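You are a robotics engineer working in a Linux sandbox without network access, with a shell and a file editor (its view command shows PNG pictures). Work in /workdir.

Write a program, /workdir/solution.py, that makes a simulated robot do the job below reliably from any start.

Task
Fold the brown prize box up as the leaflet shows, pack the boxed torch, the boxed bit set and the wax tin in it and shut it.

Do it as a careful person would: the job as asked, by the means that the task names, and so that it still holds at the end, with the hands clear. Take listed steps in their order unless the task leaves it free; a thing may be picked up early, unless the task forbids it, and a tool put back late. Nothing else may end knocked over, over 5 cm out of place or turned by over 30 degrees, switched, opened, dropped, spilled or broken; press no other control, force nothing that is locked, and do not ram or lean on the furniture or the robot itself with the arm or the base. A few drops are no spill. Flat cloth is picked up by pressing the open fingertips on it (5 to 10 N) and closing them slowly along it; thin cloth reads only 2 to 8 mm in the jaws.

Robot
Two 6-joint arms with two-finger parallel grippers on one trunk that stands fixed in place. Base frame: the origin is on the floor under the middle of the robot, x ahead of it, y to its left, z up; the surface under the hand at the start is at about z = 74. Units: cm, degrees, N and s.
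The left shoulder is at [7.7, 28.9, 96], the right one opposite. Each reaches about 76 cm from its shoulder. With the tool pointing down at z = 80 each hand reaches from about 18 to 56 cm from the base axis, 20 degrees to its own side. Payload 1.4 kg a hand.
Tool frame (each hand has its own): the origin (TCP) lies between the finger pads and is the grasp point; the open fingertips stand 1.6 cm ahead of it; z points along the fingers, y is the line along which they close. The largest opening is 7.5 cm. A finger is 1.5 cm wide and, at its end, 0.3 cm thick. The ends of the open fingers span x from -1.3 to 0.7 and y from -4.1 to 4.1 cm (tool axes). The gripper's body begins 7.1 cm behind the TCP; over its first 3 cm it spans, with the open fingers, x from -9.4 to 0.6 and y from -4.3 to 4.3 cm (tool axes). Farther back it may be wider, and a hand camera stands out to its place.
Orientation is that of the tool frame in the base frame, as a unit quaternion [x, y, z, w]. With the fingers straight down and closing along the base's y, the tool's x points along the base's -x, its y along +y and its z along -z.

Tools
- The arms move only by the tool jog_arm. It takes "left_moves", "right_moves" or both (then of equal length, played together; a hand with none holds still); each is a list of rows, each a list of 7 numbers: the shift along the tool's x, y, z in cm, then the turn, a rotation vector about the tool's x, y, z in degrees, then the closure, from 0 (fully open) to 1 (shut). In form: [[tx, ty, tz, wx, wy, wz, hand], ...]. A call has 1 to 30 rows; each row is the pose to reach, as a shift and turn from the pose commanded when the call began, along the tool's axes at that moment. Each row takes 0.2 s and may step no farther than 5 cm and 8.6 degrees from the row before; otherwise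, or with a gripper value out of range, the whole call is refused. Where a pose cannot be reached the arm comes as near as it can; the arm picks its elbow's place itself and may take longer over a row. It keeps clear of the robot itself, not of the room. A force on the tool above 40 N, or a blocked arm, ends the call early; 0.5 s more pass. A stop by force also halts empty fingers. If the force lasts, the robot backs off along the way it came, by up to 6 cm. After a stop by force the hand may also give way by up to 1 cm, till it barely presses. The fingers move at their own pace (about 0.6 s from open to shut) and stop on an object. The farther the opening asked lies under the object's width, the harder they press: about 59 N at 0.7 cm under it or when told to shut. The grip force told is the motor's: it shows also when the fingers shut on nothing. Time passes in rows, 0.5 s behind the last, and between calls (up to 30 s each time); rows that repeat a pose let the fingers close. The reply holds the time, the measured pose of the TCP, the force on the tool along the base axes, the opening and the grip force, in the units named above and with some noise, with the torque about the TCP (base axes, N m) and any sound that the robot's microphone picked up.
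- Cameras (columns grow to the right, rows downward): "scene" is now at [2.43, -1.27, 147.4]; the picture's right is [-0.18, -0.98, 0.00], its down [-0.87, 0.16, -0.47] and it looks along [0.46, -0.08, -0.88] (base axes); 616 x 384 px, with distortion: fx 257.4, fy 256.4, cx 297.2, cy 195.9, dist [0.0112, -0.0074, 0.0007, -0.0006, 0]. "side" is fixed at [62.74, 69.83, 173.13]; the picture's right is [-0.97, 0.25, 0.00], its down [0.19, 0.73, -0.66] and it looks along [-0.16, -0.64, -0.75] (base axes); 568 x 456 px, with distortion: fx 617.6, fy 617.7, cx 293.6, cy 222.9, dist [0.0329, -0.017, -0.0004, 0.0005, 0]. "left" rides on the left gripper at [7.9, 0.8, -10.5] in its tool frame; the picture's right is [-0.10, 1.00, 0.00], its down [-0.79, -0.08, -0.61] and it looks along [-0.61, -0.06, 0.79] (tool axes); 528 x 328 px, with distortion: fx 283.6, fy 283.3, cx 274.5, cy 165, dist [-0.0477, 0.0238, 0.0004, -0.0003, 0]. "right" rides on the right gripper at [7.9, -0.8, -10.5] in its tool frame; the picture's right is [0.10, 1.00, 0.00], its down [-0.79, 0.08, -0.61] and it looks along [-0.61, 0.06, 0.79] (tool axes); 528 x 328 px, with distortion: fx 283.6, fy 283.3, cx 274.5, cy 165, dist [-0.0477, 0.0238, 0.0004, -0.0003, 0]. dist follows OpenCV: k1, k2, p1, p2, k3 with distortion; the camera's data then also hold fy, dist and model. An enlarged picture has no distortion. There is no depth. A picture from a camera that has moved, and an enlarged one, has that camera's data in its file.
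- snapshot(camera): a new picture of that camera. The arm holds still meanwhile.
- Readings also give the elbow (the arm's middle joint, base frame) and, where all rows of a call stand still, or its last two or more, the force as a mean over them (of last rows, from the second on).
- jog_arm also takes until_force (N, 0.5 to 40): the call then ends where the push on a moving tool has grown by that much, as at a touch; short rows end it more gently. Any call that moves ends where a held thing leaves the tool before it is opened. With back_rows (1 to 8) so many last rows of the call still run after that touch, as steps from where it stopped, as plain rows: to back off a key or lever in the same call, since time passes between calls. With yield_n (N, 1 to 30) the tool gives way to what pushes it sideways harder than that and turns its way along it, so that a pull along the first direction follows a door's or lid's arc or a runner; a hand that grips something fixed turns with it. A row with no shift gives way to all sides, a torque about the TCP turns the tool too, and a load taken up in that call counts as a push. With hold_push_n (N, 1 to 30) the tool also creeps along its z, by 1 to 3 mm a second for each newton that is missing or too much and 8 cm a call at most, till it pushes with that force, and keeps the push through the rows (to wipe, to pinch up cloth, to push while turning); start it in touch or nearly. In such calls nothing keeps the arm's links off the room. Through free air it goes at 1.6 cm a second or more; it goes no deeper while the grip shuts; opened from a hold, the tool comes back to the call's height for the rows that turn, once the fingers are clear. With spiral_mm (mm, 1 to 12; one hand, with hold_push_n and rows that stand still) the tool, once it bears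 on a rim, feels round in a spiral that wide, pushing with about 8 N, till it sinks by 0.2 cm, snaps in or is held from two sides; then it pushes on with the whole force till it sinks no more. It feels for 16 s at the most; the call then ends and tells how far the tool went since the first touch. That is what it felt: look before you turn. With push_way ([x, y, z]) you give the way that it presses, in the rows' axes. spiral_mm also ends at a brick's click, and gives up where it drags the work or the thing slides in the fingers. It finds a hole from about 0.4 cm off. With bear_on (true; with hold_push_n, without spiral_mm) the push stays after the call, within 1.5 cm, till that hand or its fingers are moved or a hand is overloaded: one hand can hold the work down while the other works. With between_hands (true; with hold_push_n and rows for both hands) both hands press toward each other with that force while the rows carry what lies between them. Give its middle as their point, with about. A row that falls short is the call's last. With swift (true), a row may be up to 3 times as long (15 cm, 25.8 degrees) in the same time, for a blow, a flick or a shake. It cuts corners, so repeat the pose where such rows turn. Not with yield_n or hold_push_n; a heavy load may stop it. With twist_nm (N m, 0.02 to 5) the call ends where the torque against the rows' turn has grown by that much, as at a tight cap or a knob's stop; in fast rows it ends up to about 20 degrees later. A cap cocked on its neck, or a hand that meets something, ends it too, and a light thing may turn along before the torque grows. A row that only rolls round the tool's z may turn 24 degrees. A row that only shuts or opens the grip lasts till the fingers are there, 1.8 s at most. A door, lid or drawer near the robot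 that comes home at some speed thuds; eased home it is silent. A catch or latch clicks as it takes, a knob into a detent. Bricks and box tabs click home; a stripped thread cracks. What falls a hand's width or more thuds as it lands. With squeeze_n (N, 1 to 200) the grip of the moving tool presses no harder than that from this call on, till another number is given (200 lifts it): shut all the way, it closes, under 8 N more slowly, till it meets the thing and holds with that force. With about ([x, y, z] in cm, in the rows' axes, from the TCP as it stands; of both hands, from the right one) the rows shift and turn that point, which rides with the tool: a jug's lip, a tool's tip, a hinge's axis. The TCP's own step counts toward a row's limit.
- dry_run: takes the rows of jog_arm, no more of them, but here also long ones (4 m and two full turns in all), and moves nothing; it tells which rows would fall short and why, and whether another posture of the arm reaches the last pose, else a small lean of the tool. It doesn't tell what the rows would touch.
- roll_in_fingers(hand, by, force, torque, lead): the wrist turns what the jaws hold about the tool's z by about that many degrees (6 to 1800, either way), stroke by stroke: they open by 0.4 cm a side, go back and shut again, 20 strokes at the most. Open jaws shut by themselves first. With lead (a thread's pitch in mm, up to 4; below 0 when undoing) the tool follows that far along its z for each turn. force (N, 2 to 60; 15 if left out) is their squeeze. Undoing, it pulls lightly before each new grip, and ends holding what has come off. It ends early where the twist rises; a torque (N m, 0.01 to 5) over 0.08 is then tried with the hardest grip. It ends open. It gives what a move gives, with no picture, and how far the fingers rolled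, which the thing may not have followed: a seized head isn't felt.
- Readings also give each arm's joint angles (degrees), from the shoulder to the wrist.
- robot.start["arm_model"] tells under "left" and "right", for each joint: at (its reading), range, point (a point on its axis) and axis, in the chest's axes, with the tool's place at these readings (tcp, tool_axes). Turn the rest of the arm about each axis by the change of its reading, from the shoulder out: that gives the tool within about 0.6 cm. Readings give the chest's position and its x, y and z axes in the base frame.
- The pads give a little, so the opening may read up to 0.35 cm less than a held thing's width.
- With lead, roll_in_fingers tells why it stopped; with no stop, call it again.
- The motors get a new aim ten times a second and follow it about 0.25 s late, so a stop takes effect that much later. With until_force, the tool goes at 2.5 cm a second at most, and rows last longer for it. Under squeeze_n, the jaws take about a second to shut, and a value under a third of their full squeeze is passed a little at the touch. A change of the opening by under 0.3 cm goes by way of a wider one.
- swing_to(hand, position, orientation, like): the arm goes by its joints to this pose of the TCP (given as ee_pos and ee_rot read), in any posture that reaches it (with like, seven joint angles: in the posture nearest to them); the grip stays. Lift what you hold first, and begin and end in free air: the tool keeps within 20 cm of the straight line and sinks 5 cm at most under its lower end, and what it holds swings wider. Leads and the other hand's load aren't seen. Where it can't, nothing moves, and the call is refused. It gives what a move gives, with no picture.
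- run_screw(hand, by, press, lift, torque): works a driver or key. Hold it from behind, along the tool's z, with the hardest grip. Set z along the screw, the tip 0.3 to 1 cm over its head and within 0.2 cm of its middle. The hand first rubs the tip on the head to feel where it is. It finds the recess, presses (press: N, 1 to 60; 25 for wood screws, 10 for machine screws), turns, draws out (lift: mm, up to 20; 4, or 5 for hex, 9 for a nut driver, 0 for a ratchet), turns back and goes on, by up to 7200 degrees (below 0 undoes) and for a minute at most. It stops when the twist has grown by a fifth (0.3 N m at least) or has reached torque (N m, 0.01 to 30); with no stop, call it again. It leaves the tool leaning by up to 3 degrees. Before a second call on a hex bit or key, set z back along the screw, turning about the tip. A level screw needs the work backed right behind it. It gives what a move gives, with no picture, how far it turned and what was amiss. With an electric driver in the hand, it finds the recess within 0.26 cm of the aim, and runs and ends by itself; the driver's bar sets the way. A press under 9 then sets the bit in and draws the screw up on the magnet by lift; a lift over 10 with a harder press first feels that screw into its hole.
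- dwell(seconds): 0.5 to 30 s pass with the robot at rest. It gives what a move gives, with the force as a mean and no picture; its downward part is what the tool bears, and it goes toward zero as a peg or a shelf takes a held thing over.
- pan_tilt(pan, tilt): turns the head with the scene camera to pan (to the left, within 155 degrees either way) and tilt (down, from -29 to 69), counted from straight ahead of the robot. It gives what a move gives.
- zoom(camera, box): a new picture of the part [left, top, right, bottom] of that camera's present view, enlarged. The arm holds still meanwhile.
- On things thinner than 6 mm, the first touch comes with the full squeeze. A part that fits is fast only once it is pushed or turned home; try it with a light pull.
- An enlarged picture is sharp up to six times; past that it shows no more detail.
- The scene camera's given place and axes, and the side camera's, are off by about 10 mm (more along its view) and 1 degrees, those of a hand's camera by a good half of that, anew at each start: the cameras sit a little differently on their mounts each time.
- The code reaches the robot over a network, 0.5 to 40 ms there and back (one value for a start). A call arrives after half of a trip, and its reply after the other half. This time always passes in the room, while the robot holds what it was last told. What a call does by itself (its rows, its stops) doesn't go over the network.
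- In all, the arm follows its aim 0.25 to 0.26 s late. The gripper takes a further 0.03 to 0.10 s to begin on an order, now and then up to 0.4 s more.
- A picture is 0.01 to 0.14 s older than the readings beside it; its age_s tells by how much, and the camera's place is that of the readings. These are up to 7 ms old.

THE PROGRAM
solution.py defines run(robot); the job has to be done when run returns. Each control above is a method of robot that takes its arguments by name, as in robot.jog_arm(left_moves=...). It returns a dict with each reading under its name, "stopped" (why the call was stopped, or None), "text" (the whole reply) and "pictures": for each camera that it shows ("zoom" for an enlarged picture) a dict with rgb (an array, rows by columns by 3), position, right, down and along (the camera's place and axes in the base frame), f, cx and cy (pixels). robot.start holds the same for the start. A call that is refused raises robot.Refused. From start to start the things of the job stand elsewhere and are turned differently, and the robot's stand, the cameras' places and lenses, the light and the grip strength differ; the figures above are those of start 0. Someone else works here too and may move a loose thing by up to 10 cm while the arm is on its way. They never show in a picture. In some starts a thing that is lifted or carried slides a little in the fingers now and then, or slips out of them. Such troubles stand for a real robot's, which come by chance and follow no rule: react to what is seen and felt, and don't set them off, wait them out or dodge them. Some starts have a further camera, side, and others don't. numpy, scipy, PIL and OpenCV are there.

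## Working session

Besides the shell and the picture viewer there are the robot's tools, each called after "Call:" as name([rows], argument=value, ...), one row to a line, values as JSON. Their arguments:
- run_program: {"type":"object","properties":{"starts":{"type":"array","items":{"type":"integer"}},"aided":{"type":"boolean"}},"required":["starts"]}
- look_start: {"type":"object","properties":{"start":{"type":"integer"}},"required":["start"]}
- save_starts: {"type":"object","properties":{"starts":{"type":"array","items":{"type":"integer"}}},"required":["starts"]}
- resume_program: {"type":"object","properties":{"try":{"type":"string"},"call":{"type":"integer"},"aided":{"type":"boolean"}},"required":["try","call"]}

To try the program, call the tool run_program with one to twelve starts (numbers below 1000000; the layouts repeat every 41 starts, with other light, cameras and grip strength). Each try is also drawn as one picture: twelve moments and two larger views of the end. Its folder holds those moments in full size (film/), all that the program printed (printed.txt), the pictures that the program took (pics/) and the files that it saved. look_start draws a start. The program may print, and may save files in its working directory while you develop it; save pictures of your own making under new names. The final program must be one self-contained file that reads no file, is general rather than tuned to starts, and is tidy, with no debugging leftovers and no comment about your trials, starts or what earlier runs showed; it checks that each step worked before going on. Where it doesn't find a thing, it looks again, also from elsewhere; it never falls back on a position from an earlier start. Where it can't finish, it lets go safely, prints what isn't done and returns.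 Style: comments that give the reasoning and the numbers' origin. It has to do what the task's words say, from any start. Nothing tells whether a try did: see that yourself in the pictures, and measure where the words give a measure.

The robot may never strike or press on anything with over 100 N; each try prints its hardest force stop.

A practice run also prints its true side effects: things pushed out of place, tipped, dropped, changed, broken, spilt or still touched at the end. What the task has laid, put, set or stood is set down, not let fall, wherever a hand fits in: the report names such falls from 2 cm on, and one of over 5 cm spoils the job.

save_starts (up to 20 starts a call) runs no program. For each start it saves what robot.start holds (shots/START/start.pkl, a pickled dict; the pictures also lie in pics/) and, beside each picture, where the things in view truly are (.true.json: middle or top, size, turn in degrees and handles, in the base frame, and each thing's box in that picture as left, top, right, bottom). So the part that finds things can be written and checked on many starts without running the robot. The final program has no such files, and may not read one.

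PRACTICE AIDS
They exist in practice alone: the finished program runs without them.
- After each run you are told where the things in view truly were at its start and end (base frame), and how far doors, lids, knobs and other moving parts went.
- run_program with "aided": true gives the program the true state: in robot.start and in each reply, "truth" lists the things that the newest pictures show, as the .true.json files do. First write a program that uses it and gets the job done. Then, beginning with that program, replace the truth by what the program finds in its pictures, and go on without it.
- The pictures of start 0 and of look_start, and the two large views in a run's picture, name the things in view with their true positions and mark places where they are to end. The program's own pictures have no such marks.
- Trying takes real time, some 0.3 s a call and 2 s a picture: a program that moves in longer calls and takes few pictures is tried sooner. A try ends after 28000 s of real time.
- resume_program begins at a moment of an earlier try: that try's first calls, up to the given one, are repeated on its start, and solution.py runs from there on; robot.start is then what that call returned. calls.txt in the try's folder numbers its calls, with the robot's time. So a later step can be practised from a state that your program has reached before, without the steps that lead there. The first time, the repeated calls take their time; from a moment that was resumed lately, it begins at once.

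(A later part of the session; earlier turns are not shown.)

View /workdir/runs/085_start9/film.png

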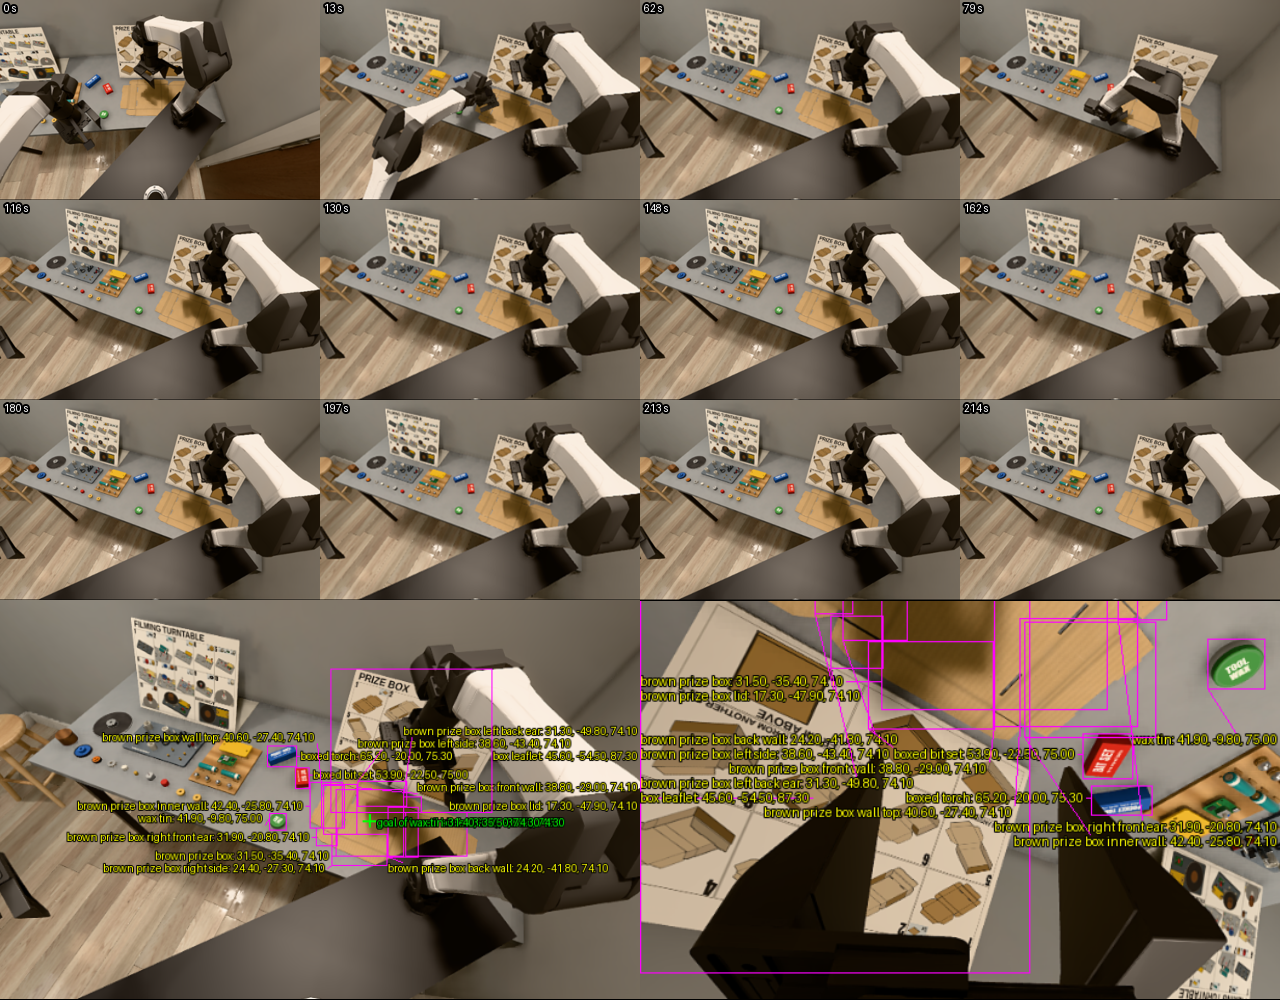

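```bash
cd /workdir && sed -n 1,330p src/70_fold.py
```

```text
# ------------------------------------------------------------------ folding
# A crease springs back to about 0.58 of the angle that it was held at, so flaps that must stand by
# themselves are folded well past upright.

SET_TIME = 5                    # a fold goes on setting for about this many seconds

SEATED = -3.3                   # at this rock one finger stands on the card and the other on the table

# Scooping the front wall up with one finger. Each step gives the wall's angle, how far the fingertip is past
# the edge, the share of the thrust along the card that lets friction carry the edge, and the finger's twist.
# A fingertip holds on the cut edge only up to some 25 degrees, so it walks under it before that: twisted to
# bear on one corner, it tilts the other corner down, and then twists over onto that one.
SCOOP = [(0, 0, 0.9, 5), (9, 0, 0.8, 5), (11, 0.3, 0.75, 5), (15, 0.3, 0.75, -6), (35, 0.4, 0.6, -4), (50, 0.6, 0.4, 0),
         (70, 1.0, 0.1, 0)]
# Creasing the inner wall in the jaws: the three creases' angles, the opening, and the force (inward,
# upward). Whichever crease gives first takes the whole bend. So the chain is kept straight while the front wall
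# is raised, and the wall is let back before the inner wall is bent; that puts the most torque on the right crease.
CREASING = [((72, 4, 4), 2, 3, -1.5), ((74, 3, 3), 0, 3, -1), ((90, 1, 1), 0, 4, -1), ((64, 4, 4), 0, 0, -2),
            ((54, 12, 40), 0, -3, -4), ((30, 11, 78), 0, -1, -5), ((46, 0, 48), 0, 0, 0), ((46, 0, 47), 3, 0, 0)]
THRUST = 10
GIVE = 0.025
CREASE_TORQUE = 21              # N cm, of one of the long creases

# Rolling a chain of panels over with a fingertip. Each step gives the angle of the first crease,
# that of the further ones together, the hand's rock, its opening, and the force (inward, upward)
# that a crease's 14 N cm asks for there. At first the finger also pushes along the card, so
# that friction carries the edge up. The jaws open to keep the front wall upright from outside
# while the inner wall goes down.
FRONT_RAISE = [(0, 0, -40, 0, 5, 0.5), (35, 0, -40, 0, 6, 2), (55, 0, -40, 0, 5.5, 2.5), (75, 0, -35, 0, 5.5, 1.5),
               (96, 0, -25, 0, 6.5, -1)]
FRONT_ROLL = [(0, 0, -40, 0, 0.5, 0), (70, 66, -42, 1.5, 1.8, -1.5), (78, 75, -44, 1, 1.5, -2.5), (92, 62, -44, 0.01, 3, -1.5),
              (90, 86, -30, 0.2, 0, -12), (89, 105, -22, 0.3, -1, -18), (89, 125, -14, 0.5, -1, -19),
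              (90, 145, -8, 0.5, 0, -16), (90, 160, -4, 0.3, 0, -12), (90, 174, 0, 0.01, 0, -8)]
FRONT_ROLL_AGAIN = [FRONT_ROLL[0], (92, 86, -30, 0.01, 4, -1), (90, 105, -22, 0.1, 2.5, -8), *FRONT_ROLL[-4:]]
BACK_ROLL = [(0, 0, -14, 0, 0.5, 0.3), (33, 7, -22, 0, 1, 0.3), (45, 15, -35, 0, 1, 0), (55, 24, -50, 0, 1.3, -0.7),
             (72, 24, -45, 0, 2, 0), (91, 24, -40, 0, 3, 0)]
LID_ROLL = [(0, 0, -32, 0, 0.5, 0), (62, 10, -42, 0, 1, -0.3), (76, 16, -42, 0, 1.5, 0), (86, 27, -40, 0, 1.8, -0.4),
            (89, 41, -36, 0, 1.6, -1.3)]
RIM_SPOTS = V(*product((-5, 0, 5), [7.0], [4.4]))


class Astride:
    """A hand whose jaws close across a crease. Its inner finger is the one toward the parent
    panel, and `rock` leans the hand that way, which raises the outer finger."""

    def __init__(self, crease, along, facing, tilt):
        self.frame, self.axes = crease @ Pose((0, along, 0)), tool(facing, tilt, 90)
        self.inside = 0         # how far from the crease the inner finger stands

    def pose(self, inner, rock, width):
        return lifted(self.frame @ Pose(inner, RY(rock)) @ Pose((-width / 2, 0, 0), self.axes))

    def hooking(self, outer, rock, width, force=(0, 0, 0), twist=0):
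        """The stop with the outer fingertip at this place."""
        pose = self.frame @ Pose(outer, RZ(twist) @ RY(rock)) @ Pose((width / 2, 0, 0), self.axes)
        return stop(lifted(pose), width, self.frame.R @ force)

    def standing(self, rock, width, load=19, asked=None, share=0.0):
        """The stop with the inner finger on the parent panel; `share` of the load is on the outer one."""
        pose = self.pose((self.inside, 0, CARD / 2 - SINK), rock, width)
        return stop(pose, width if asked is None else asked, self.frame.R @ V(0.17, 0, -1) * load,
                    self.frame @ V(self.inside - share * width, 0, 0))

    def clamping(self, rock, radius, opening=0.0, press=0.0):
        """The stop with the jaws round a flap that leans by `rock`, their tips this far from the crease."""
        return stop(lifted(self.frame @ Pose(R=RY(rock)) @ Pose((0, 0, radius), self.axes)), opening, V(0, 0, -press))


def sprung_back(held):
    return 0.63 * max(held - 11.5, 0)


def ways_astride(crease, places, tilts):
    for hand, along, facing, tilt in product(HANDS, places, (-90, 90), tilts):
        yield hand, Astride(crease, along, facing, tilt), abs(tilt) / 50 + abs(along - places[0]) / 60


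def free_edge(card, first, last):
    """The outer corner of the last panel's free edge, seen from the first panel's crease,
    and that panel's slope."""
    frame = card.crease[first].inv() @ card.frame[last]
    return frame @ V(-PANELS[last].length, 0, -CARD / 2), (atan2(frame.R[0, 2], frame.R[0, 0]) + 45) % 360 - 45


def touching(card, name, spot, R, force=0.0, gap=0.0):
    """The stop at which shut fingers with these axes, their tips at `spot` of a panel, just
    meet its outer face or its edge."""
    frame, panel = card.frame[name], PANELS[name]
    tip = Pose(frame @ spot, R)
    local = (frame.inv() @ tip) @ finger_edges(0)
    over = ((local[:, :2] > panel.low[:2]) & (local[:, :2] < panel.high[:2])).all(1)
    return stop(tip.shifted(-frame.R[:, 2] * (local[over, 2].max() + CARD / 2 + gap)), 0, force * frame.R[:, 2])


def cornering(card, name, way, force=0.0, slack=0.0, press=2.0, rock=None, width=None):
    """The stop with one fingertip on the shut side of the lid and the other on one of its flaps,
    2 cm from the crease. Less `rock` than the way's own lifts that other finger off."""
    *place, full_rock = way
    inside = 2.2 * cos(full_rock) / sin(-full_rock)
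    if width is None:
        width = min((inside + CARD / 2 + 2 * cos(card.angles[name]) + slack) / cos(full_rock), FULL_OPENING)
    pose = Astride(card.crease[name] @ Pose(R=RX(180)), *place).pose((inside, 0, CARD / 2), rock or full_rock, width)
    return stop(pose, width, force * card.frame[name].R[:, 2] + press * card.frame["lid"].R[:, 2])


def roll_strokes(card, chain, steps, overlaps, places=(0, -3, 3)):
    """Ways to take a chain of panels through these steps. The fingertip reaches `overlaps` cm
    past the free edge, which rests on the finger's back until the card is steeper than that."""
    first, *further = chain
    begun, bent = card.angles[first], sum(card.angles[name] for name in further)
    skipped = sum(step[0] < begun + 5 for step in steps[1:])
    steps, overlaps = steps[:1] + steps[1 + skipped:], overlaps[:1] + overlaps[1 + skipped:]
    cards, tips, widths = [], [], []
    for (angle, bend, rock, slack, *_), overlap in zip(steps, overlaps):
        bend = max(bend, bent)
        nearer = np.interp(bend, (50, 105, 140, 180), (0, 8, 24, 58)) if len(further) > 1 else bend
        cards.append(card.bent(dict(zip(chain, (max(angle, begun), nearer, bend - nearer)))))
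        edge, slope = free_edge(cards[-1], first, chain[-1])
        slope = max(slope, 101 + rock)          # the finger tapers by 11 degrees
        tips.append(edge + RY(slope) @ V(overlap, 0, 0) - V(0.2 * max(sin(slope), 0), 0, 0))
        widths.append(slack and slack + (CARD / 2 + tips[-1] @ RY(angle)[:, 2]) / sin(angle - rock))
    strokes = []
    for hand, way, cost in ways_astride(card.crease[first], places, range(-40, 41, 10)):
        stops = [stop(way.pose(tip, rock, width), width, way.frame.R @ V(inward, 0, upward))
                 for tip, width, (_, _, rock, _, inward, upward) in zip(tips, widths, steps)]
        beside = stop(way.pose(tips[0] - V(1.2 + overlaps[0] / 2, 0, 0), steps[0][2], 0), 0)
        strokes.append(Stroke(hand, [up(beside, 5), beside, *stops, up(stops[-1], 5)],
                              [card] * 2 + cards + cards[-1:], cost / 2, way))
    return allowed(strokes, [*chain, "inner wall", "lid flap"])


def front_strokes(card):
    """Ways to roll the front wall. One that has sprung back from an earlier roll is curled so far that
    a push on the inner wall would jam it on the ears; then the outer finger rights the wall first."""
    places, overlaps = (0, -4, 4, -6.3, 6.3), [0.9] * 7 + [1.0, 1.2, 1.2]
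    if card.angles["wall top"] + card.angles["inner wall"] < 75:
        return roll_strokes(card, FRONT_CHAIN, FRONT_ROLL, overlaps, places)
    strokes = roll_strokes(card.bent(dict(zip(FRONT_CHAIN, (50, 0, 75)))), FRONT_CHAIN, FRONT_ROLL_AGAIN, overlaps[3:], places)
    angles = min(card.angles["front wall"], 55) - 18, 60, 78, 94, 94
    for stroke in strokes:
        righting = [stroke.detail.hooking(RY(angle) @ V(-3.1, 0, -CARD / 2), -42, width, V(force, 0, 0))
                    for angle, width, force in zip(angles, (7, 7, 7, 7, 4.2), (0, 1.5, 3.5, 5, 5))]
        stroke.stops[:3] = [stop(righting[0][0] @ Pose((0, 0, -6)), 7), *righting]
        stroke.cards[:3] = [card, card, *[card.bent({"front wall": angle}) for angle in angles[1:]]]
        stroke.shared = len(stroke.stops)
    return strokes


class Folder(Survey):
    def begin_pinned(self, strokes, spots=FLOOR_SPOTS, force=HOLD_FORCE):
        """Choose among strokes, pin the box with the other hand and go to the stroke's start."""
        if not strokes:
            raise NoRoom("no hand can get there")
        cards = [strokes[0].cards[k] for k in np.linspace(0, strokes[0].shared - 1, 5).astype(int)]
        stroke, hold = self.best_pair(strokes, [hold for hand in HANDS for hold in self.holds(hand, cards, spots, force)])
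        self.approach({hold.hand: hold.stops[0], stroke.hand: stroke.stops[0]})
        self.pin(hold)
        return stroke, hold

    def lift_stroke(self, name, lifts):
        """Raise a flat flap: the inner finger pins the card, the outer one is squeezed against the
        flap's cut edge, and rocking the hand carries that up by friction. Each lift leaves the
        edge higher, so the next takes it deeper in the jaws and gets farther."""
        edge, angle = free_edge(self.card, name, name)
        length, inside, strokes = PANELS[name].length, min(7.05 + edge[0], 4.2), []
        for hand, way, cost in ways_astride(self.card.crease[name], (0, -2, 2), (0, -10, 10, -20, 20)):
            way.inside = inside
            stops = [up(way.standing(-3, 7.5), 6), way.standing(-3, 7.5), way.standing(14, 4.4), up(way.standing(8, 7.5), 6)]
            reach = np.linalg.norm(way.frame.p - self.arms[hand].foot)          # the less stretched arm is the stiffer
            strokes.append(Stroke(hand, stops, [self.card] * 4, cost + reach / 200, way))
        stroke = self.best_alone(allowed(strokes, [name, PANELS[name].parent]))
        hand, arm, at = stroke.hand, self.arms[stroke.hand], stroke.detail.standing
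        narrow = inside + 0.2
        self.approach({hand: stroke.stops[0]})
        self.go(hand, up(at(SEATED, 7.5), 1.0))
        self.settle(hand, tolerance=0.25)
        for _ in range(lifts + 2):
            # A flat flap offers only 3 mm to hold, so it needs the most squeeze, and a share
            # of the press to keep the outer finger right down on the table.
            squeeze, press, share = (np.interp(angle, (4, 18), ends) for ends in ((14, 10), (21, 18), (0.35, 0)))
            width = inside + length * cos(angle)
            self.go(hand, at(SEATED, 7.5, 0), at(SEATED, 7.5, 2.5, share=0.5), at(SEATED, width, 2.5, share=0.5),
                    at(SEATED, width, 14, share=share), speed=2.5)
            arm.asked_opening = narrow
            self.go(hand, *[at(SEATED, width - 0.3, load, narrow, share) for load in (14, 14, 14, 16, 18, press)], squeeze_n=5)
            self.note('| sq', hand, name)
            seated = arm.opening - length * cos(angle - SEATED)
            for rock in SEATED, 9 if angle < 4 else 14:
                slant = np.degrees(np.arcsin(min(sin(angle - SEATED) + inside / length * (sin(rock) - sin(SEATED)), 0.9)))
                width = max(seated * cos(rock) + length * cos(slant), narrow)
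                self.go(hand, at(rock, width, press, narrow, share * (rock < 0)), speed=1.2, squeeze_n=squeeze)
            self.note(rock, hand, name)
            if arm.opening > max(width - 0.9, narrow + 0.3):          # else the jaws have slid over the edge
                self.wait(SET_TIME / 2)
                angle, lifts = sprung_back(rock + slant), lifts - 1
            arm.asked_opening = arm.opening
            self.go(hand, at(rock / 2, 7.5, 8), up(at(0, 7.5), 0.8), speed=6, squeeze_n=200)
            if not lifts:
                break
        self.go(hand, stroke.stops[-1])

    def clamp_stroke(self, name, most):
        """Shut the jaws on a flap whose edge is off the table, and lean it over toward `most`.
        The edge sticks on the outer pad while the inner finger slides out along the card and rights it."""
        edge, angle = free_edge(self.card, name, name)
        length, strokes = PANELS[name].length, []
        for (hand, way, cost), first, last in product(ways_astride(self.card.crease[name], (0, -2, 2), range(-30, 31, 15)),
                                                      (-16, -10, -4), range(most - 90, 15, -8)):
            # The inner finger needs room in the fold.
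            depth = min((edge[2] + CARD / 2) / cos(first), length - np.interp(last, (35, 60), (0.7, 1.3)))
            tip, slants = edge - RY(first) @ V(0, 0, depth), np.linspace(min(angle - first, 80), 90, 5)
            over = way.hooking(tip - V(0.8, 0, 0), first, 2.4 - edge[0])
            closing = [way.hooking(tip + RY(first + slant - angle) @ edge - edge, first,
                                   (depth * cos(slant) + CARD) / sin(slant), V(0, 0, -4)) for slant in slants]
            leaning = [way.clamping(rock, length - depth, 0, 4) for rock in np.linspace(first, last, 5)]
            stops = [up(over, 5), over, *closing, *leaning, *[way.clamping(0, length - depth, wide) for wide in (0, 4)],
                     way.clamping(0, length + 2.5, 4)]
            strokes.append(Stroke(hand, stops, [self.card] * len(stops),
                                  cost / 2 + (most - 90 - last) / 40 + max(45 - angle + first, 0) / 60))
        stroke = self.best_alone(allowed(strokes, [name, PANELS[name].parent]))
        hand = stroke.hand
        self.approach({hand: stroke.stops[0]})
        self.go(hand, *landing(stroke.stops[1]))
        self.go(hand, *stroke.stops[2:8], speed=2)
        self.note(self.arms[hand].opening, hand, name)
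        self.go(hand, *stroke.stops[8:-3], speed=4)
        self.wait(SET_TIME - 1)
        self.note(self.arms[hand].opening, hand, name)
        self.go(hand, *stroke.stops[-3:], speed=6)

    def crease_strokes(self):
        edge, _ = free_edge(self.card, "front wall", "inner wall")
        begun, low = self.card.angles["front wall"], edge[2] < 1.3
        steps = [(begun, 0, np.interp(edge[2], (1.2, 2.5), (0.9, 0.3)), 5)]
        steps += [step for step in SCOOP if step[0] > min(begun, 50) + 3]
        cards = [self.card.bent({"front wall": angle}) for angle, *_ in steps]
        later = [self.card.bent(dict(zip(FRONT_CHAIN, angles))) for angles, *_ in CREASING]
        crease, strokes = self.card.crease["front wall"], []
        # Only an upright finger reaches right down the 3 mm edge of a flat card.
        seats = product(((-4, 7.5), (-7, 5)), (-22, 22, -14, 14)) if low else product([(-25, 3)], (0, -15, 15))
        for hand, along, facing, ((lean, wide), first), last in product(HANDS, (0, -2, 2), (-90, 90), seats, range(-30, 31, 15)):
            stops = []
            for angle, past, share, twist in steps:
                way = Astride(crease, along, facing, np.interp(angle, (9, 11, 35, 70), (0 if low else first, first, first, last)))
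                rock, twist = np.interp(angle, (10, 50, 70), (lean, -5, -10)), twist * np.sign(first)
                past, turn = max(past, min((edge[2] + CARD / 2) / cos(rock), 1.5)), RY(angle - begun)
                tip = turn @ edge + RY(max(angle, 90 + rock)) @ V(past, 0, 0)
                touch = tip if angle > 90 + rock else turn @ edge
                lever = np.cross(V(0, 1, 0), touch) / (touch @ touch) * min((angle - begun) / 15, 1)
                force = CREASE_TORQUE * lever - min(share, steps[0][2]) * THRUST * unit(touch)
                if angle > 30:
                    force[2] = min(force[2], -2.5)
                if not stops:           # the fingertip slides up to the edge on the table
                    tip, press = tip - V(0, 0, 0.2 * low), V(3.5, 0, -4.5) * low
                    beside = way.hooking(tip - V(0.9, 0, 0), rock, wide, press * V(0, 0, 0.7), twist)
                    stops, force = [up(beside, 5), beside, way.hooking(tip, rock, wide, press, twist)], force + press
                stops.append(way.hooking(tip, rock, np.interp(angle, (22, 70), (wide, min(wide, 3.5))), force, twist))
            for card, (_, width, inward, upward) in zip(later, CREASING):
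                end, slope = free_edge(card, "front wall", "inner wall")
                stops.append(way.hooking(end + RY(slope) @ V(2.0, 0, 0), slope - 90, width, V(inward, 0, upward)))
            strokes.append(Stroke(hand, [*stops, up(stops[-1], 5)], [self.card] * 3 + cards + later + later[-1:],
                                  abs(abs(first) - 22 * low) / 60 + abs(last) / 100 + abs(along) / 120 + abs(lean + 4) / 100 * low, (first, last, lean)))
        return allowed(strokes, ["floor", *FRONT_CHAIN])

    def crease_stroke(self):
        """Scoop the front wall up by the inner wall's edge, then take that in the jaws and crease it."""
        inward = self.card.crease["front wall"].R[:, 0]
        # The pin stands in line with the thrust, or the box would turn, and on the floor, or that would tip up.
        stroke, hold = self.begin_pinned(self.crease_strokes(), V(*product((-4.5, -2, 0, 2, 4.5), [-6.2], [CARD])),
                                         V(0, 0, -20) - 0.5 * THRUST * inward)
        hand, stops = stroke.hand, stroke.stops
        self.note(stroke.detail, hand, "front wall")
        self.go(hand, up(stops[1], 1))
        self.settle(hand, tolerance=0.2)

        def carried_to(place):
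            self.go(hand, place, speed=1.3)
            self.note('|', hand, *FRONT_CHAIN)
            return (self.arms[hand].tip.p - place[0].p) @ inward < 1.8      # a finger that has lost the edge runs on

        for _ in range(6):
            self.go(hand, *stops[1:4], speed=3)
            if all(map(carried_to, stops[:-9][4:8])):
                break
            self.go(hand, up(stops[5], 1), up(stops[1], 2.5))
        else:
            raise Trouble("the finger did not catch the inner wall")
        self.go(hand, *stops[min(7, len(stops) - 9):-8], speed=3)
        self.note('', hand, *FRONT_CHAIN)
        self.go(hand, *stops[-8:-6], speed=3)
        self.note('', hand, *FRONT_CHAIN)
        self.wait(SET_TIME - 2)
        self.go(hand, *stops[-6:-3], speed=3)
        self.wait(SET_TIME - 1)
        self.note('', hand, *FRONT_CHAIN)
        self.go(hand, *stops[-3:], speed=5)
        self.unpin(hold)

    def ear_turns(self, name, most):
        """Ways to turn an ear in with the jaws loosely round it. They also keep its side from tipping
        inward, which would jam the ear's corner on the card below. A wrist that can't go all the way
        may stop once the ear will stay half turned."""
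        side, angles = PANELS[name].parent, self.card.angles
        strokes, tilts = [], (0, -18, 18, -36, 36)
        for end, cost in (most, 0), (105, 0.45):
            turns = V(*np.linspace(angles[name], end, 7), sprung_back(end) + 10)
            cards = [self.card.bent({name: turn, side: max(angles[side], 84)}) for turn in turns]
            upright = Pose((-3.4, 0, 0), RX(-90 * np.sign(cards[0].frame[name].R[2, 1]))) @ Pose((0, 0, -0.2))
            for hand, facing, first, last in product(HANDS, (0, 180), tilts, tilts):
                sweep = [stop(card.frame[name] @ upright @ Pose(R=tool(facing, np.interp(turn, (0, end), (first, last)))), 0.45)
                         for card, turn in zip(cards, turns)]
                before, after = stop(sweep[0][0], 3), stop(sweep[-1][0], 2.4)
                strokes.append(Stroke(hand, [up(before, 3.5), before, *sweep, after, up(after, 4)],
                                      [self.card] * 2 + cards + cards[-1:] * 2, cost + (abs(first) + abs(last)) / 300))
        return allowed(strokes, [name])

    def flap_pushes(self, name, most):
        """Ways to push a half-folded side or ear on with shut fingers. An ear is pushed low down,
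        where that tips its side the least."""
        turns = *np.linspace(self.card.angles[name], most, 6), sprung_back(most)
        cards, force = [self.card.bent({name: turn}) for turn in turns], 0.9 if name in EARS else 5.5
        spot = V(-3.4, -0.9 * self.card.frame[name].R[2, 1], 0) if name in EARS else V(-3, 0, 0)
        strokes = [stroke for hand in HANDS for stroke in self.pushes(hand, name, spot, cards, (0, *[force] * 5, 0))]
        for stroke in strokes:
            after = touching(cards[-1], name, spot, stroke.stops[-1][0].R, gap=0.8)
            stroke.stops = [up(stroke.stops[1], 4), *stroke.stops[1:], after, up(after, 4)]
            stroke.cards += cards[-1:] * 2
        return strokes
```

```bash
cd /workdir && sed -n 331,580p src/70_fold.py; cat src/25_card.py
```

```text
    def turn_stroke(self, name, most):
        """Turn a flap well past upright while the other hand pins the box, and let the fold set."""
        strokes = self.ear_turns(name, most) if self.card.angles[name] < 45 else self.flap_pushes(name, most - 2)
        spots = V(*FLOOR_SPOTS, *RIM_SPOTS, *product((-5, 0, 5), (-18, 14.5), [CARD]))
        spots = spots[self.card.distance(self.card.pose @ spots, ["floor", "lid", "wall top", "inner wall"]) < 0.3]
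        stroke, hold = self.begin_pinned(strokes, spots)
        self.go(stroke.hand, *stroke.stops[1:3], stroke.stops[2], *stroke.stops[3:-3], speed=6)
        self.wait(SET_TIME - 1)
        self.note('held', stroke.hand, name, PANELS[name].parent)
        self.go(stroke.hand, *stroke.stops[-3:-1], *stroke.stops[-2:], speed=7)
        self.unpin(hold)

    def raise_stroke(self):
        stroke, hold = self.begin_pinned(roll_strokes(self.card, FRONT_CHAIN[:2], FRONT_RAISE, [0.9] * len(FRONT_RAISE)))
        self.go(stroke.hand, stroke.stops[1])
        self.go(stroke.hand, *stroke.stops[2:-1], speed=4)
        self.wait(SET_TIME - 1)
        self.peek()
        self.go(stroke.hand, up(stroke.stops[-3], 0), up(stroke.stops[-3], 7))
        self.unpin(hold)

    def front_stroke(self):
        """Roll the front wall over the ears with one hand. Then the other presses on its top while
        the first pinches the double wall, until the tabs click into their slots."""
        strokes = front_strokes(self.card)
        rolled, presses = strokes[0].cards[-1].bent({name: 88 for name in ROLLED if name not in FRONT_CHAIN}), []
        for hand in HANDS:
            for press in self.holds(hand, [rolled], V((-7.2, 7.2, 4.75), (7.2, 7.2, 4.75)), V(0, 0, -28)):
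                _, across, slant = abs(self.card.pose.R.T @ press.stops[1][0].R[:, 0])
                press.add_cost(0.2 * (1 - across) + 0.4 * slant)        # the fingertips should lie across the narrow top
                presses.append(press)
        touched, ends = [*FRONT_CHAIN, "near front ear", "far front ear"], []
        for stroke in allowed(strokes, touched):
            self.rate(stroke)
        for pinch in (up(stroke.stops[-2], 0) for stroke in strokes if stroke.hand == "left"):
            # Having rolled the wall, the hand may lean another way to make room for the other.
            if leading := [stroke for stroke in strokes if stroke.score > -np.inf and (stroke.stops[-2][0].gap(pinch[0]) < V(1, 85)).all()]:
                best = max(leading, key=lambda stroke: stroke.score)
                lean = best.stops[-2][0].gap(pinch[0])[1]
                ends.append(Stroke(best.hand, [pinch, pinch, up(pinch, 8)], [rolled] * 3, 1 - best.score + lean / 300,
                                   [stroke for stroke in leading if stroke.hand == best.hand], shared=2))
        end, press = self.best_pair(allowed(ends, touched), allowed(presses, touched))
        hand, pinch = end.hand, end.stops[0][0]
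        if self.card.rolled:
            self.approach({hand: up(stop(pinch, 3.5), 6)})
            self.go(hand, pinch)
        else:
            along = (self.card.pose.inv() @ pinch.p)[0]
            stroke, hold = self.begin_pinned(end.detail, FLOOR_SPOTS[abs(FLOOR_SPOTS[:, 0] - along) < 4.6])
            self.clicked = False
            self.roll_over(stroke)
            if self.above_aim(hand) > 1.2 or self.arms[hand].opening > 2.5:
                raise Trouble("the inner wall did not go down")
            self.go(hand, end.stops[0])
            self.card = rolled
            self.unpin(hold)
        self.lock_tabs(hand, pinch, press)

    def roll_over(self, stroke):
        hand, extra = stroke.hand, 0
        self.go(hand, stroke.stops[1])
        self.settle(hand)
        self.go(hand, *stroke.stops[2:-7], speed=3)
        self.note('', hand, *FRONT_CHAIN, 'near front ear')
        # The ears spring up under the wall's top; press on until the fingertip is as low as it should be.
        for pose, opening, push in stroke.stops[-7:-1]:
            for _ in range(6):
                self.go(hand, (pose, opening, push - V(0, 0, extra, 0, 0, 0)), speed=3)
                high = self.arms[hand].tip.p[2] - pose.p[2] + GIVE * (extra - push[2])
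                extra = np.clip(extra + 4 * (high - 0.3), 0, 9)
                if high < 0.45:
                    break
            self.note(int(extra), hand, *FRONT_CHAIN, 'near front ear', 'near side')

    def lock_tabs(self, hand, pinch, press):
        presser, across, landed = self.arms[press.hand], self.card.pose.R[:, 1], False
        self.travel({press.hand: press.stops[0]})
        for narrowest in 0.8, 0.8, 0.7, 0.9, 0.8, 0.7, 0.6:
            if not landed:          # the wall is where the pinching jaws hold it
                top = press.stops[1][0].shifted((self.arms[hand].tip.p - pinch.p) @ across * across), *press.stops[1][1:]
                self.go(press.hand, up(top, 1.2))
                self.settle(press.hand)
                self.go(press.hand, up(top, 0), up(top, 0), speed=4)
            self.go(press.hand, top)
            self.go(hand, *[stop(pinch, narrowest)] * 2, speed=0.3)
            self.note(narrowest, hand, *FRONT_CHAIN)
            self.go(hand, *[stop(pinch, 1.3)] * 2)
            if self.clicked:
                break
            # The presser starts afresh if it has slid off the narrow top, or the tabs may have gone past their slots.
            landed = abs(self.card.pose.R.T @ (presser.tip.p - top[0].p))[1:].max() < 0.6 and narrowest != 0.7
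            if not landed:
                self.withdraw(press.hand, max(top[0].p[2] + 1.5 - presser.tip.p[2], 0), 0)
        self.go(hand, *[stop(pinch, 2.5)] * 2)
        self.unpin(press)
        self.rest(press.hand)
        wide = 2.5 if self.clicked else FULL_OPENING         # a wall that springs back must not wedge in the jaws
        self.go(hand, stop(pinch, wide), stop(pinch, wide), up(stop(pinch, wide), 8))

    def lid_lift(self):
        """Lift the lid by a wing, so that it springs back to lie clear of the table."""
        angles = np.linspace((self.card.angles["back wall"], self.card.angles["lid"]), (50, 6), 5)
        cards = [self.card.bent({"back wall": wall, "lid": lid}) for wall, lid in angles]
        turns, strokes = angles.sum(1) - angles[0].sum(), []
        for hand, side, facing, tilt, place in product(HANDS, SIDES, (-90, 90), (-30, -20, -10, 0), (-22, -19)):
            wing = side + " wing"
            spot = PANELS[wing].flat.inv() @ V(9.5 * SIDES[side], place, CARD / 2)
            stops = [stop(Pose(card.frame[wing] @ spot, card.pose.R @ tool(facing, tilt + 0.85 * turn, 90)), 3.5)
                     for card, turn in zip(cards, turns)]
            strokes.append(Stroke(hand, [stop(stops[0][0] @ Pose((0, 0, -6)), 3.5), *stops], [cards[0], *cards]))
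        stroke, hold = self.begin_pinned(allowed(strokes, ["lid", "near wing", "far wing"]))
        hand, poses = stroke.hand, [place[0] for place in stroke.stops[1:]]
        self.go(hand, stroke.stops[1], stroke.stops[1], *[stop(poses[0], 0)] * 3, *poses[1:], speed=7, squeeze_n=20)
        self.wait(SET_TIME - 1)
        self.peek()
        self.go(hand, poses[3], poses[2], stop(poses[2], 3.5), poses[2], poses[2] @ Pose((0, 0, -6)), squeeze_n=200)
        self.card = cards[2]
        self.unpin(hold)

    def back_stroke(self):
        stroke, hold = self.begin_pinned(roll_strokes(self.card, BACK_CHAIN, BACK_ROLL, [1.5, 1.5, 2.5] + [10.5] * 3))
        for place in stroke.stops[1:-1]:
            self.go(stroke.hand, place, speed=6)
            self.note('', stroke.hand, *BACK_CHAIN)
        self.wait(SET_TIME - 1)
        self.peek()
        eased = stroke.stops[-4][0]             # ease the lid back to where it stands by itself
        self.go(stroke.hand, stroke.stops[-3], stop(eased), eased.shifted(self.card.pose.R @ V(0, -3, 0)), speed=6)
        self.card = self.card.bent({"back wall": sprung_back(90), "lid": sprung_back(25)})
        self.unpin(hold)

    def pushes(self, hand, name, spot, cards, forces):
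        """Ways to bring shut fingers up to a panel's outer face and push on it through these states."""
        strokes = []
        for R, cost in self.attitudes(hand, cards[0].frame[name] @ spot):
            beside = touching(cards[0], name, spot, R, gap=1.2)
            stops = [touching(card, name, spot, R, force) for card, force in zip(cards, forces)]
            standoff = max(np.linalg.norm(place[0].p - card.frame[name] @ spot) for place, card in zip(stops[1:], cards[1:]))
            strokes.append(Stroke(hand, [stop(beside[0] @ Pose((0, 0, -2)), 0), beside, *stops], cards[:1] * 2 + cards,
                                  cost + standoff / 3))
        return allowed(strokes, [name, "lid"])

    def together(self, right, left, speed=3):
        self.run({"right": self.line("right", [right], speed), "left": self.line("left", [left], speed)})

    def shut_stroke(self):
        if self.card.lid_turn < 137:        # beyond that the wings are inside already
            self.tuck_wings()
            self.wary = False
        self.tuck_flap()

    def tuck_wings(self):
        """The wings spring out too far to pass the sides. So the right hand brings the lid over,
        reaches round its edge with one finger, and the two hands squeeze both wings in at once."""
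        # The near wing is asked to go much farther, because the finger on the lid gives way to the one on the wing.
        cards = [self.card.bent({"back wall": 89, "lid": lid, **dict(zip(WINGS, wings))})
                 for lid, wings in ((41, ()), (41, (114, 96)), (64, (110, 96)))]
        forces, grips = (0, 2.5, 2), []
        for way in product([0], (-90, 90), range(-30, 31, 10), (-24, -30)):
            turning = [cornering(cards[0], "near wing", way, slack=1.1, rock=rock, width=width)
                       for rock, width in ((5, 0), (5, None), (None, None))]
            stops = [cornering(card, "near wing", way, force) for card, force in zip(cards, forces)]
            grips.append(Stroke("right", turning + stops, cards[:1] * 3 + cards, abs(way[2]) / 100, way))
        grip, push = self.best_pair(allowed(grips, ["lid", "near wing", "near side"]),
                                    self.pushes("left", "far wing", V(-2, 0, 0), cards, forces))
        along = (self.card.crease["lid"].inv() @ grip.stops[0][0].p)[1]
        strokes = roll_strokes(self.card, BACK_CHAIN, LID_ROLL, [3] + [7.3] * (len(LID_ROLL) - 1), places=[along])
        for stroke in strokes:
            stroke.stops[-1] = grip.stops[0]
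        stroke, hold = self.begin_pinned([stroke for stroke in strokes if stroke.hand == "right"], RIM_SPOTS,
                                         self.card.pose.R @ V(0, -3, -12))
        for place in stroke.stops[1:] + grip.stops[1:3]:
            self.go("right", place, speed=5)
            self.note('', "right", *BACK_CHAIN, *WINGS)
        self.card = cards[0]
        self.go("left", up(hold.stops[-2], 0), hold.stops[-2][0] @ Pose((0, 0, -3)))
        self.travel({"left": push.stops[0]})
        for pair in zip(grip.stops[2:], push.stops[1:]):
            self.together(*pair)
            self.peek(w=26)
        if self.above_aim("right") > 0.7:
            raise Trouble("a wing caught on its side")
        self.card = cards[-1].bent(dict.fromkeys(WINGS, 87))
        freed = [cornering(self.card, "near wing", grip.detail, slack=1.5, rock=rock, width=width)
                 for rock, width in ((None, None), (5, None), (5, 0))]
        self.together(freed[0], push.stops[0])
        self.go("right", *freed[1:], touching(self.card, "lid", V(-7.1, along, 0), stroke.stops[-3][0].R, 2), speed=5)

    def tuck_flap(self):
        """The left hand takes the lid over and bends its flap in, while the right one backs the box."""
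        cards = [self.card, *[self.card.bent({"back wall": 89, "lid": lid, "lid flap": flap})
                              for lid, flap in ((67, 108), (83, 104))]]
        shut, forces, grips = cards[-1].bent({"lid": 91, "lid flap": 90}), (0, 2.2, 1.8), []
        for way in product((0, -3, 3), (-90, 90), range(-30, 31, 15), (-25, -35, -45)):
            over = cornering(self.card, "lid flap", way, slack=1.5, press=0)
            stops = [cornering(card, "lid flap", way, force) for card, force in zip(cards, forces)]
            pressing = [cornering(card, "lid flap", way, slack=1, rock=rock, press=press)
                        for card, rock, press in ((cards[-1], None, 3), (cards[-1], 5, 3), (shut, 5, 6))]
            grips.append(Stroke("left", [up(over, 4), over, *stops, *pressing, up(pressing[-1], 5)],
                                cards[:1] * 2 + cards + cards[-1:] * 2 + [shut] * 2,
                                abs(way[0]) / 30 + abs(way[2]) / 100 - (way[3] + 25) / 100, way, shared=3))
        touched = ["lid", "lid flap", *FRONT_CHAIN]
        holding = self.arms["right"].target
        still = Stroke("right", [stop(holding, 0)] * 2, [self.card] * 2)
        grip, _ = self.best_pair(allowed(grips, touched), allowed([still], ["lid"]))
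        along = (self.card.frame["back wall"].inv() @ grip.stops[1][0].p)[1]
        fence, _ = self.best_pair(self.pushes("right", "back wall", V(-3, along, 0), cards, forces),
                                  allowed([Stroke("left", grip.stops, grip.cards)], touched))
        self.approach({"left": grip.stops[0]})
        self.go("left", grip.stops[1], speed=5)
        self.go("right", holding @ Pose((0, 0, -4)))
        self.travel({"right": fence.stops[0]})
        for pair in zip(fence.stops[1:] + [fence.stops[2]], grip.stops[1:]):
            self.together(*pair)
            self.peek(w=26)
            if self.above_aim("left") > (1.5 if pair[1] is grip.stops[5] else 0.8):
                raise Trouble("the lid caught on the walls")
        self.go("left", *grip.stops[-3:-1], speed=3)
        self.go("right", fence.stops[1], fence.stops[0])
        self.wait(SET_TIME)
        self.peek(w=26)
        self.go("left", up(grip.stops[-2], 0), grip.stops[-1], speed=3)
        self.card = shut

    def drag(self, goal):
        """Slide the blank to a new pose under a fingertip of each hand."""
        cards = [Card(self.card.pose.toward(goal, share), self.card.angles) for share in (0, 0.1, 0.5, 1)]
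        left, right = self.best_pair(self.holds("left", cards, FLOOR_SPOTS[1::2], V(0, 0, -7)),
                                     self.holds("right", cards, V((0, -19, CARD), (4, -15, CARD)), V(0, 0, -7)))
        self.approach({hold.hand: hold.stops[0] for hold in (left, right)})
        self.pin(left, right)
        self.run({hold.hand: self.line(hold.hand, hold.stops[2:-1], 6) for hold in (left, right)})
        self.card = cards[-1]
        self.unpin(left, right)

    def slide(self, goal):
        """Once the sides stand fast, one hand can take the box by a side and slide it to a new pose."""
        cards = [Card(self.card.pose.toward(goal, share), self.card.angles) for share in (0, 0, 0.5, 1, 1)]
        strokes = []
        for side in "near side", "far side":
            for hand, way, cost in ways_astride(self.card.crease[side], (0, -3, 3), range(-30, 31, 15)):
                grip = self.card.pose.inv() @ way.clamping(0, 2.9)[0]
                stops = [up(stop(card.pose @ grip, 2), height) for card, height in zip(cards, (4.5, 0, 0, 0, 4.5))]
                strokes += allowed([Stroke(hand, stops, cards, cost)], [side])
        stroke = self.best_alone(strokes)
        hand, (above, first, middle, last, away) = stroke.hand, stroke.stops
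        self.approach({hand: above})
        self.go(hand, first, stop(first[0], 0), first[0], middle[0], last[0], last[0], last, last, away, speed=7)
        self.card = cards[-1]


# ------------------------------------------------------------------ the box
# Box frame: origin on the table under the middle of the box's floor, y toward the front
# wall, x toward the side that lies farther from the robot. Sizes were measured on
# rectified pictures of the flat blank.

CARD = 0.3


class Panel:
    """A stiff piece of the blank. Its frame lies in the middle of its crease, with x toward
    the panel that it hangs on, y along the crease and z out of the box's inner face."""

    def __init__(self, parent, corners):
        """`corners` go round the flat panel, from one end of its crease to the other."""
        corners = np.c_[corners, np.full(len(corners), CARD / 2)]
        along = corners[-1] - corners[0]
        self.parent = parent
        self.flat = Pose(corners[0] + along / 2, RZ(atan2(along[1], along[0]) + 90))
        if (self.flat.inv() @ corners)[:, 0].mean() > 0:
            self.flat, corners = self.flat @ Pose(R=RZ(180)), corners[::-1]
        self.corners = self.flat.inv() @ corners
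        self.low, self.high = self.corners.min(0), self.corners.max(0)
        self.length = -np.interp(0, -self.corners[:, 1].round(3), self.corners[:, 0])


def whole(*half):
    return list(half) + [(-x, y) for x, y in half[::-1]]


PANELS = {
    "floor": Panel(None, whole((8.66, -7.66), (8.66, 7.67))),
    "front wall": Panel("floor", whole((8.8, 7.67), (8.8, 11.76))),
    "wall top": Panel("front wall", whole((8.46, 11.76), (8.4, 12.45))),
    "inner wall": Panel("wall top", whole((8.4, 12.45), (8.06, 16.21), (6.62, 16.21), (6.3, 16.51),
                                          (3.3, 16.51), (3.0, 16.21))),
    "back wall": Panel("floor", whole((8.66, -7.66), (8.66, -11.76))),
    "lid": Panel("back wall", whole((8.26, -11.76), (8.26, -26.12))),
    "lid flap": Panel("lid", whole((7.68, -26.12), (6.5, -29.28)))}
SIDES = {"near": -1, "far": 1}
for _side, _sign in SIDES.items():
    for _name, _parent, _corners in [
            ("side", "floor", [(8.66, 7.33), (12.7, 7.33), (12.7, -7.33), (8.66, -7.33)]),
            ("front ear", _side + " side", [(9.02, 7.33), (9.02, 12.52), (11.52, 12.52), (12.51, 10.52), (12.51, 7.33)]),
            ("back ear", _side + " side", [(9.02, -7.33), (9.02, -12.18), (11.5, -12.18), (12.51, -10.22),
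                                           (12.51, -7.33)]),
            ("wing", "lid", [(8.25, -12.38), (9.33, -12.82), (10.13, -13.62), (10.83, -14.73), (11.46, -16.05),
                             (11.46, -24.1), (8.25, -25.33)])]:
        PANELS[_side + " " + _name] = Panel(_parent, np.array(_corners) * (_sign, 1))
FRONT_CHAIN, BACK_CHAIN, WINGS = ("front wall", "wall top", "inner wall"), ("back wall", "lid"), ("near wing", "far wing")
EARS = [name for name in PANELS if name.endswith(" ear")]
ROLLED = dict.fromkeys([*FRONT_CHAIN, "near side", "far side", "near front ear", "far front ear"], 89.5)
SHUT = dict.fromkeys(list(PANELS)[1:], 90)


class Card:
    """Where the box lies and how far each crease is folded (0 is flat)."""

    def __init__(self, pose, angles=None):
        self.pose, self.angles = pose, {**dict.fromkeys(PANELS, 0.0), **(angles or {})}
        self.crease, self.frame = {}, {}        # a panel's frame before and after its own fold
        carried = {None: pose}
        for name, panel in PANELS.items():
            self.crease[name] = carried[panel.parent] @ panel.flat
            self.frame[name] = self.crease[name] @ Pose(R=RY(self.angles[name]))
            carried[name] = self.frame[name] @ panel.flat.inv()

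    def bent(self, angles):
        return Card(self.pose, {**self.angles, **angles})

    @property
    def rolled(self):
        return self.angles["wall top"] + self.angles["inner wall"] > 175 and self.angles["front wall"] > 85

    @property
    def lid_turn(self):
        """0 with the lid flat on the table, 180 with it shut."""
        return self.angles["back wall"] + self.angles["lid"]

    @property
    def corners(self):
        return np.vstack([self.frame[name] @ panel.corners for name, panel in PANELS.items()])

    def distance(self, points, names=PANELS):
        """From each point to the nearest of these panels."""
        nearest = np.full(len(points), 99.0)
        for name in names:
            local = (points - self.frame[name].p) @ self.frame[name].R
            outside = local - np.clip(local, PANELS[name].low, PANELS[name].high)
            nearest = np.minimum(nearest, np.sqrt((outside ** 2).sum(1)) - CARD / 2)
        return nearest


# The part of the floor that the lid's wings and flap leave free.
ZONE = V(-7.3, -6.7), V(7.3, 5.3)


def zone_gap(points):
    return np.minimum(points[..., :2] - ZONE[0], ZONE[1] - points[..., :2]).min(-1)


class Item:
    """A thing to pack: its length, width and height, its hue in degrees, how far down from
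    its top that colour goes, and the pose of its middle."""

    def __init__(self, name, size, hue, painted, pose=None):
        self.name, self.size, self.hue, self.painted, self.pose = name, V(*size), hue, painted, pose
        self.round, self.packed = size[0] == size[1], False
        ring = np.arange(0, 360, 22.5) if self.round else V(45, 135, 225, 315)
        self.rim = np.c_[cos(ring), sin(ring), 0 * ring] * self.size / (2 if self.round else np.sqrt(2))
        self.rim = np.linspace(self.rim, np.roll(self.rim, 1, 0), 16 // len(ring), False).reshape(-1, 3)
        self.radius = np.linalg.norm(self.rim[0])

    def at(self, pose):
        return Item(self.name, self.size, self.hue, self.painted, pose)

    def distance(self, points):
        local = abs(self.pose.inv() @ points)
        if self.round:
            local = np.c_[np.hypot(local[:, 0], local[:, 1]), 0 * local[:, 1], local[:, 2]]
        return np.linalg.norm(np.maximum(local - self.size / 2, 0), axis=1)


ITEMS = [Item("boxed torch", (9.8, 3.2, 2.6), 220, 2.6), Item("boxed bit set", (6.6, 4.2, 2.0), 352, 2.0),
         Item("wax tin", (4.7, 4.7, 2.0), 122, 0.8)]
```

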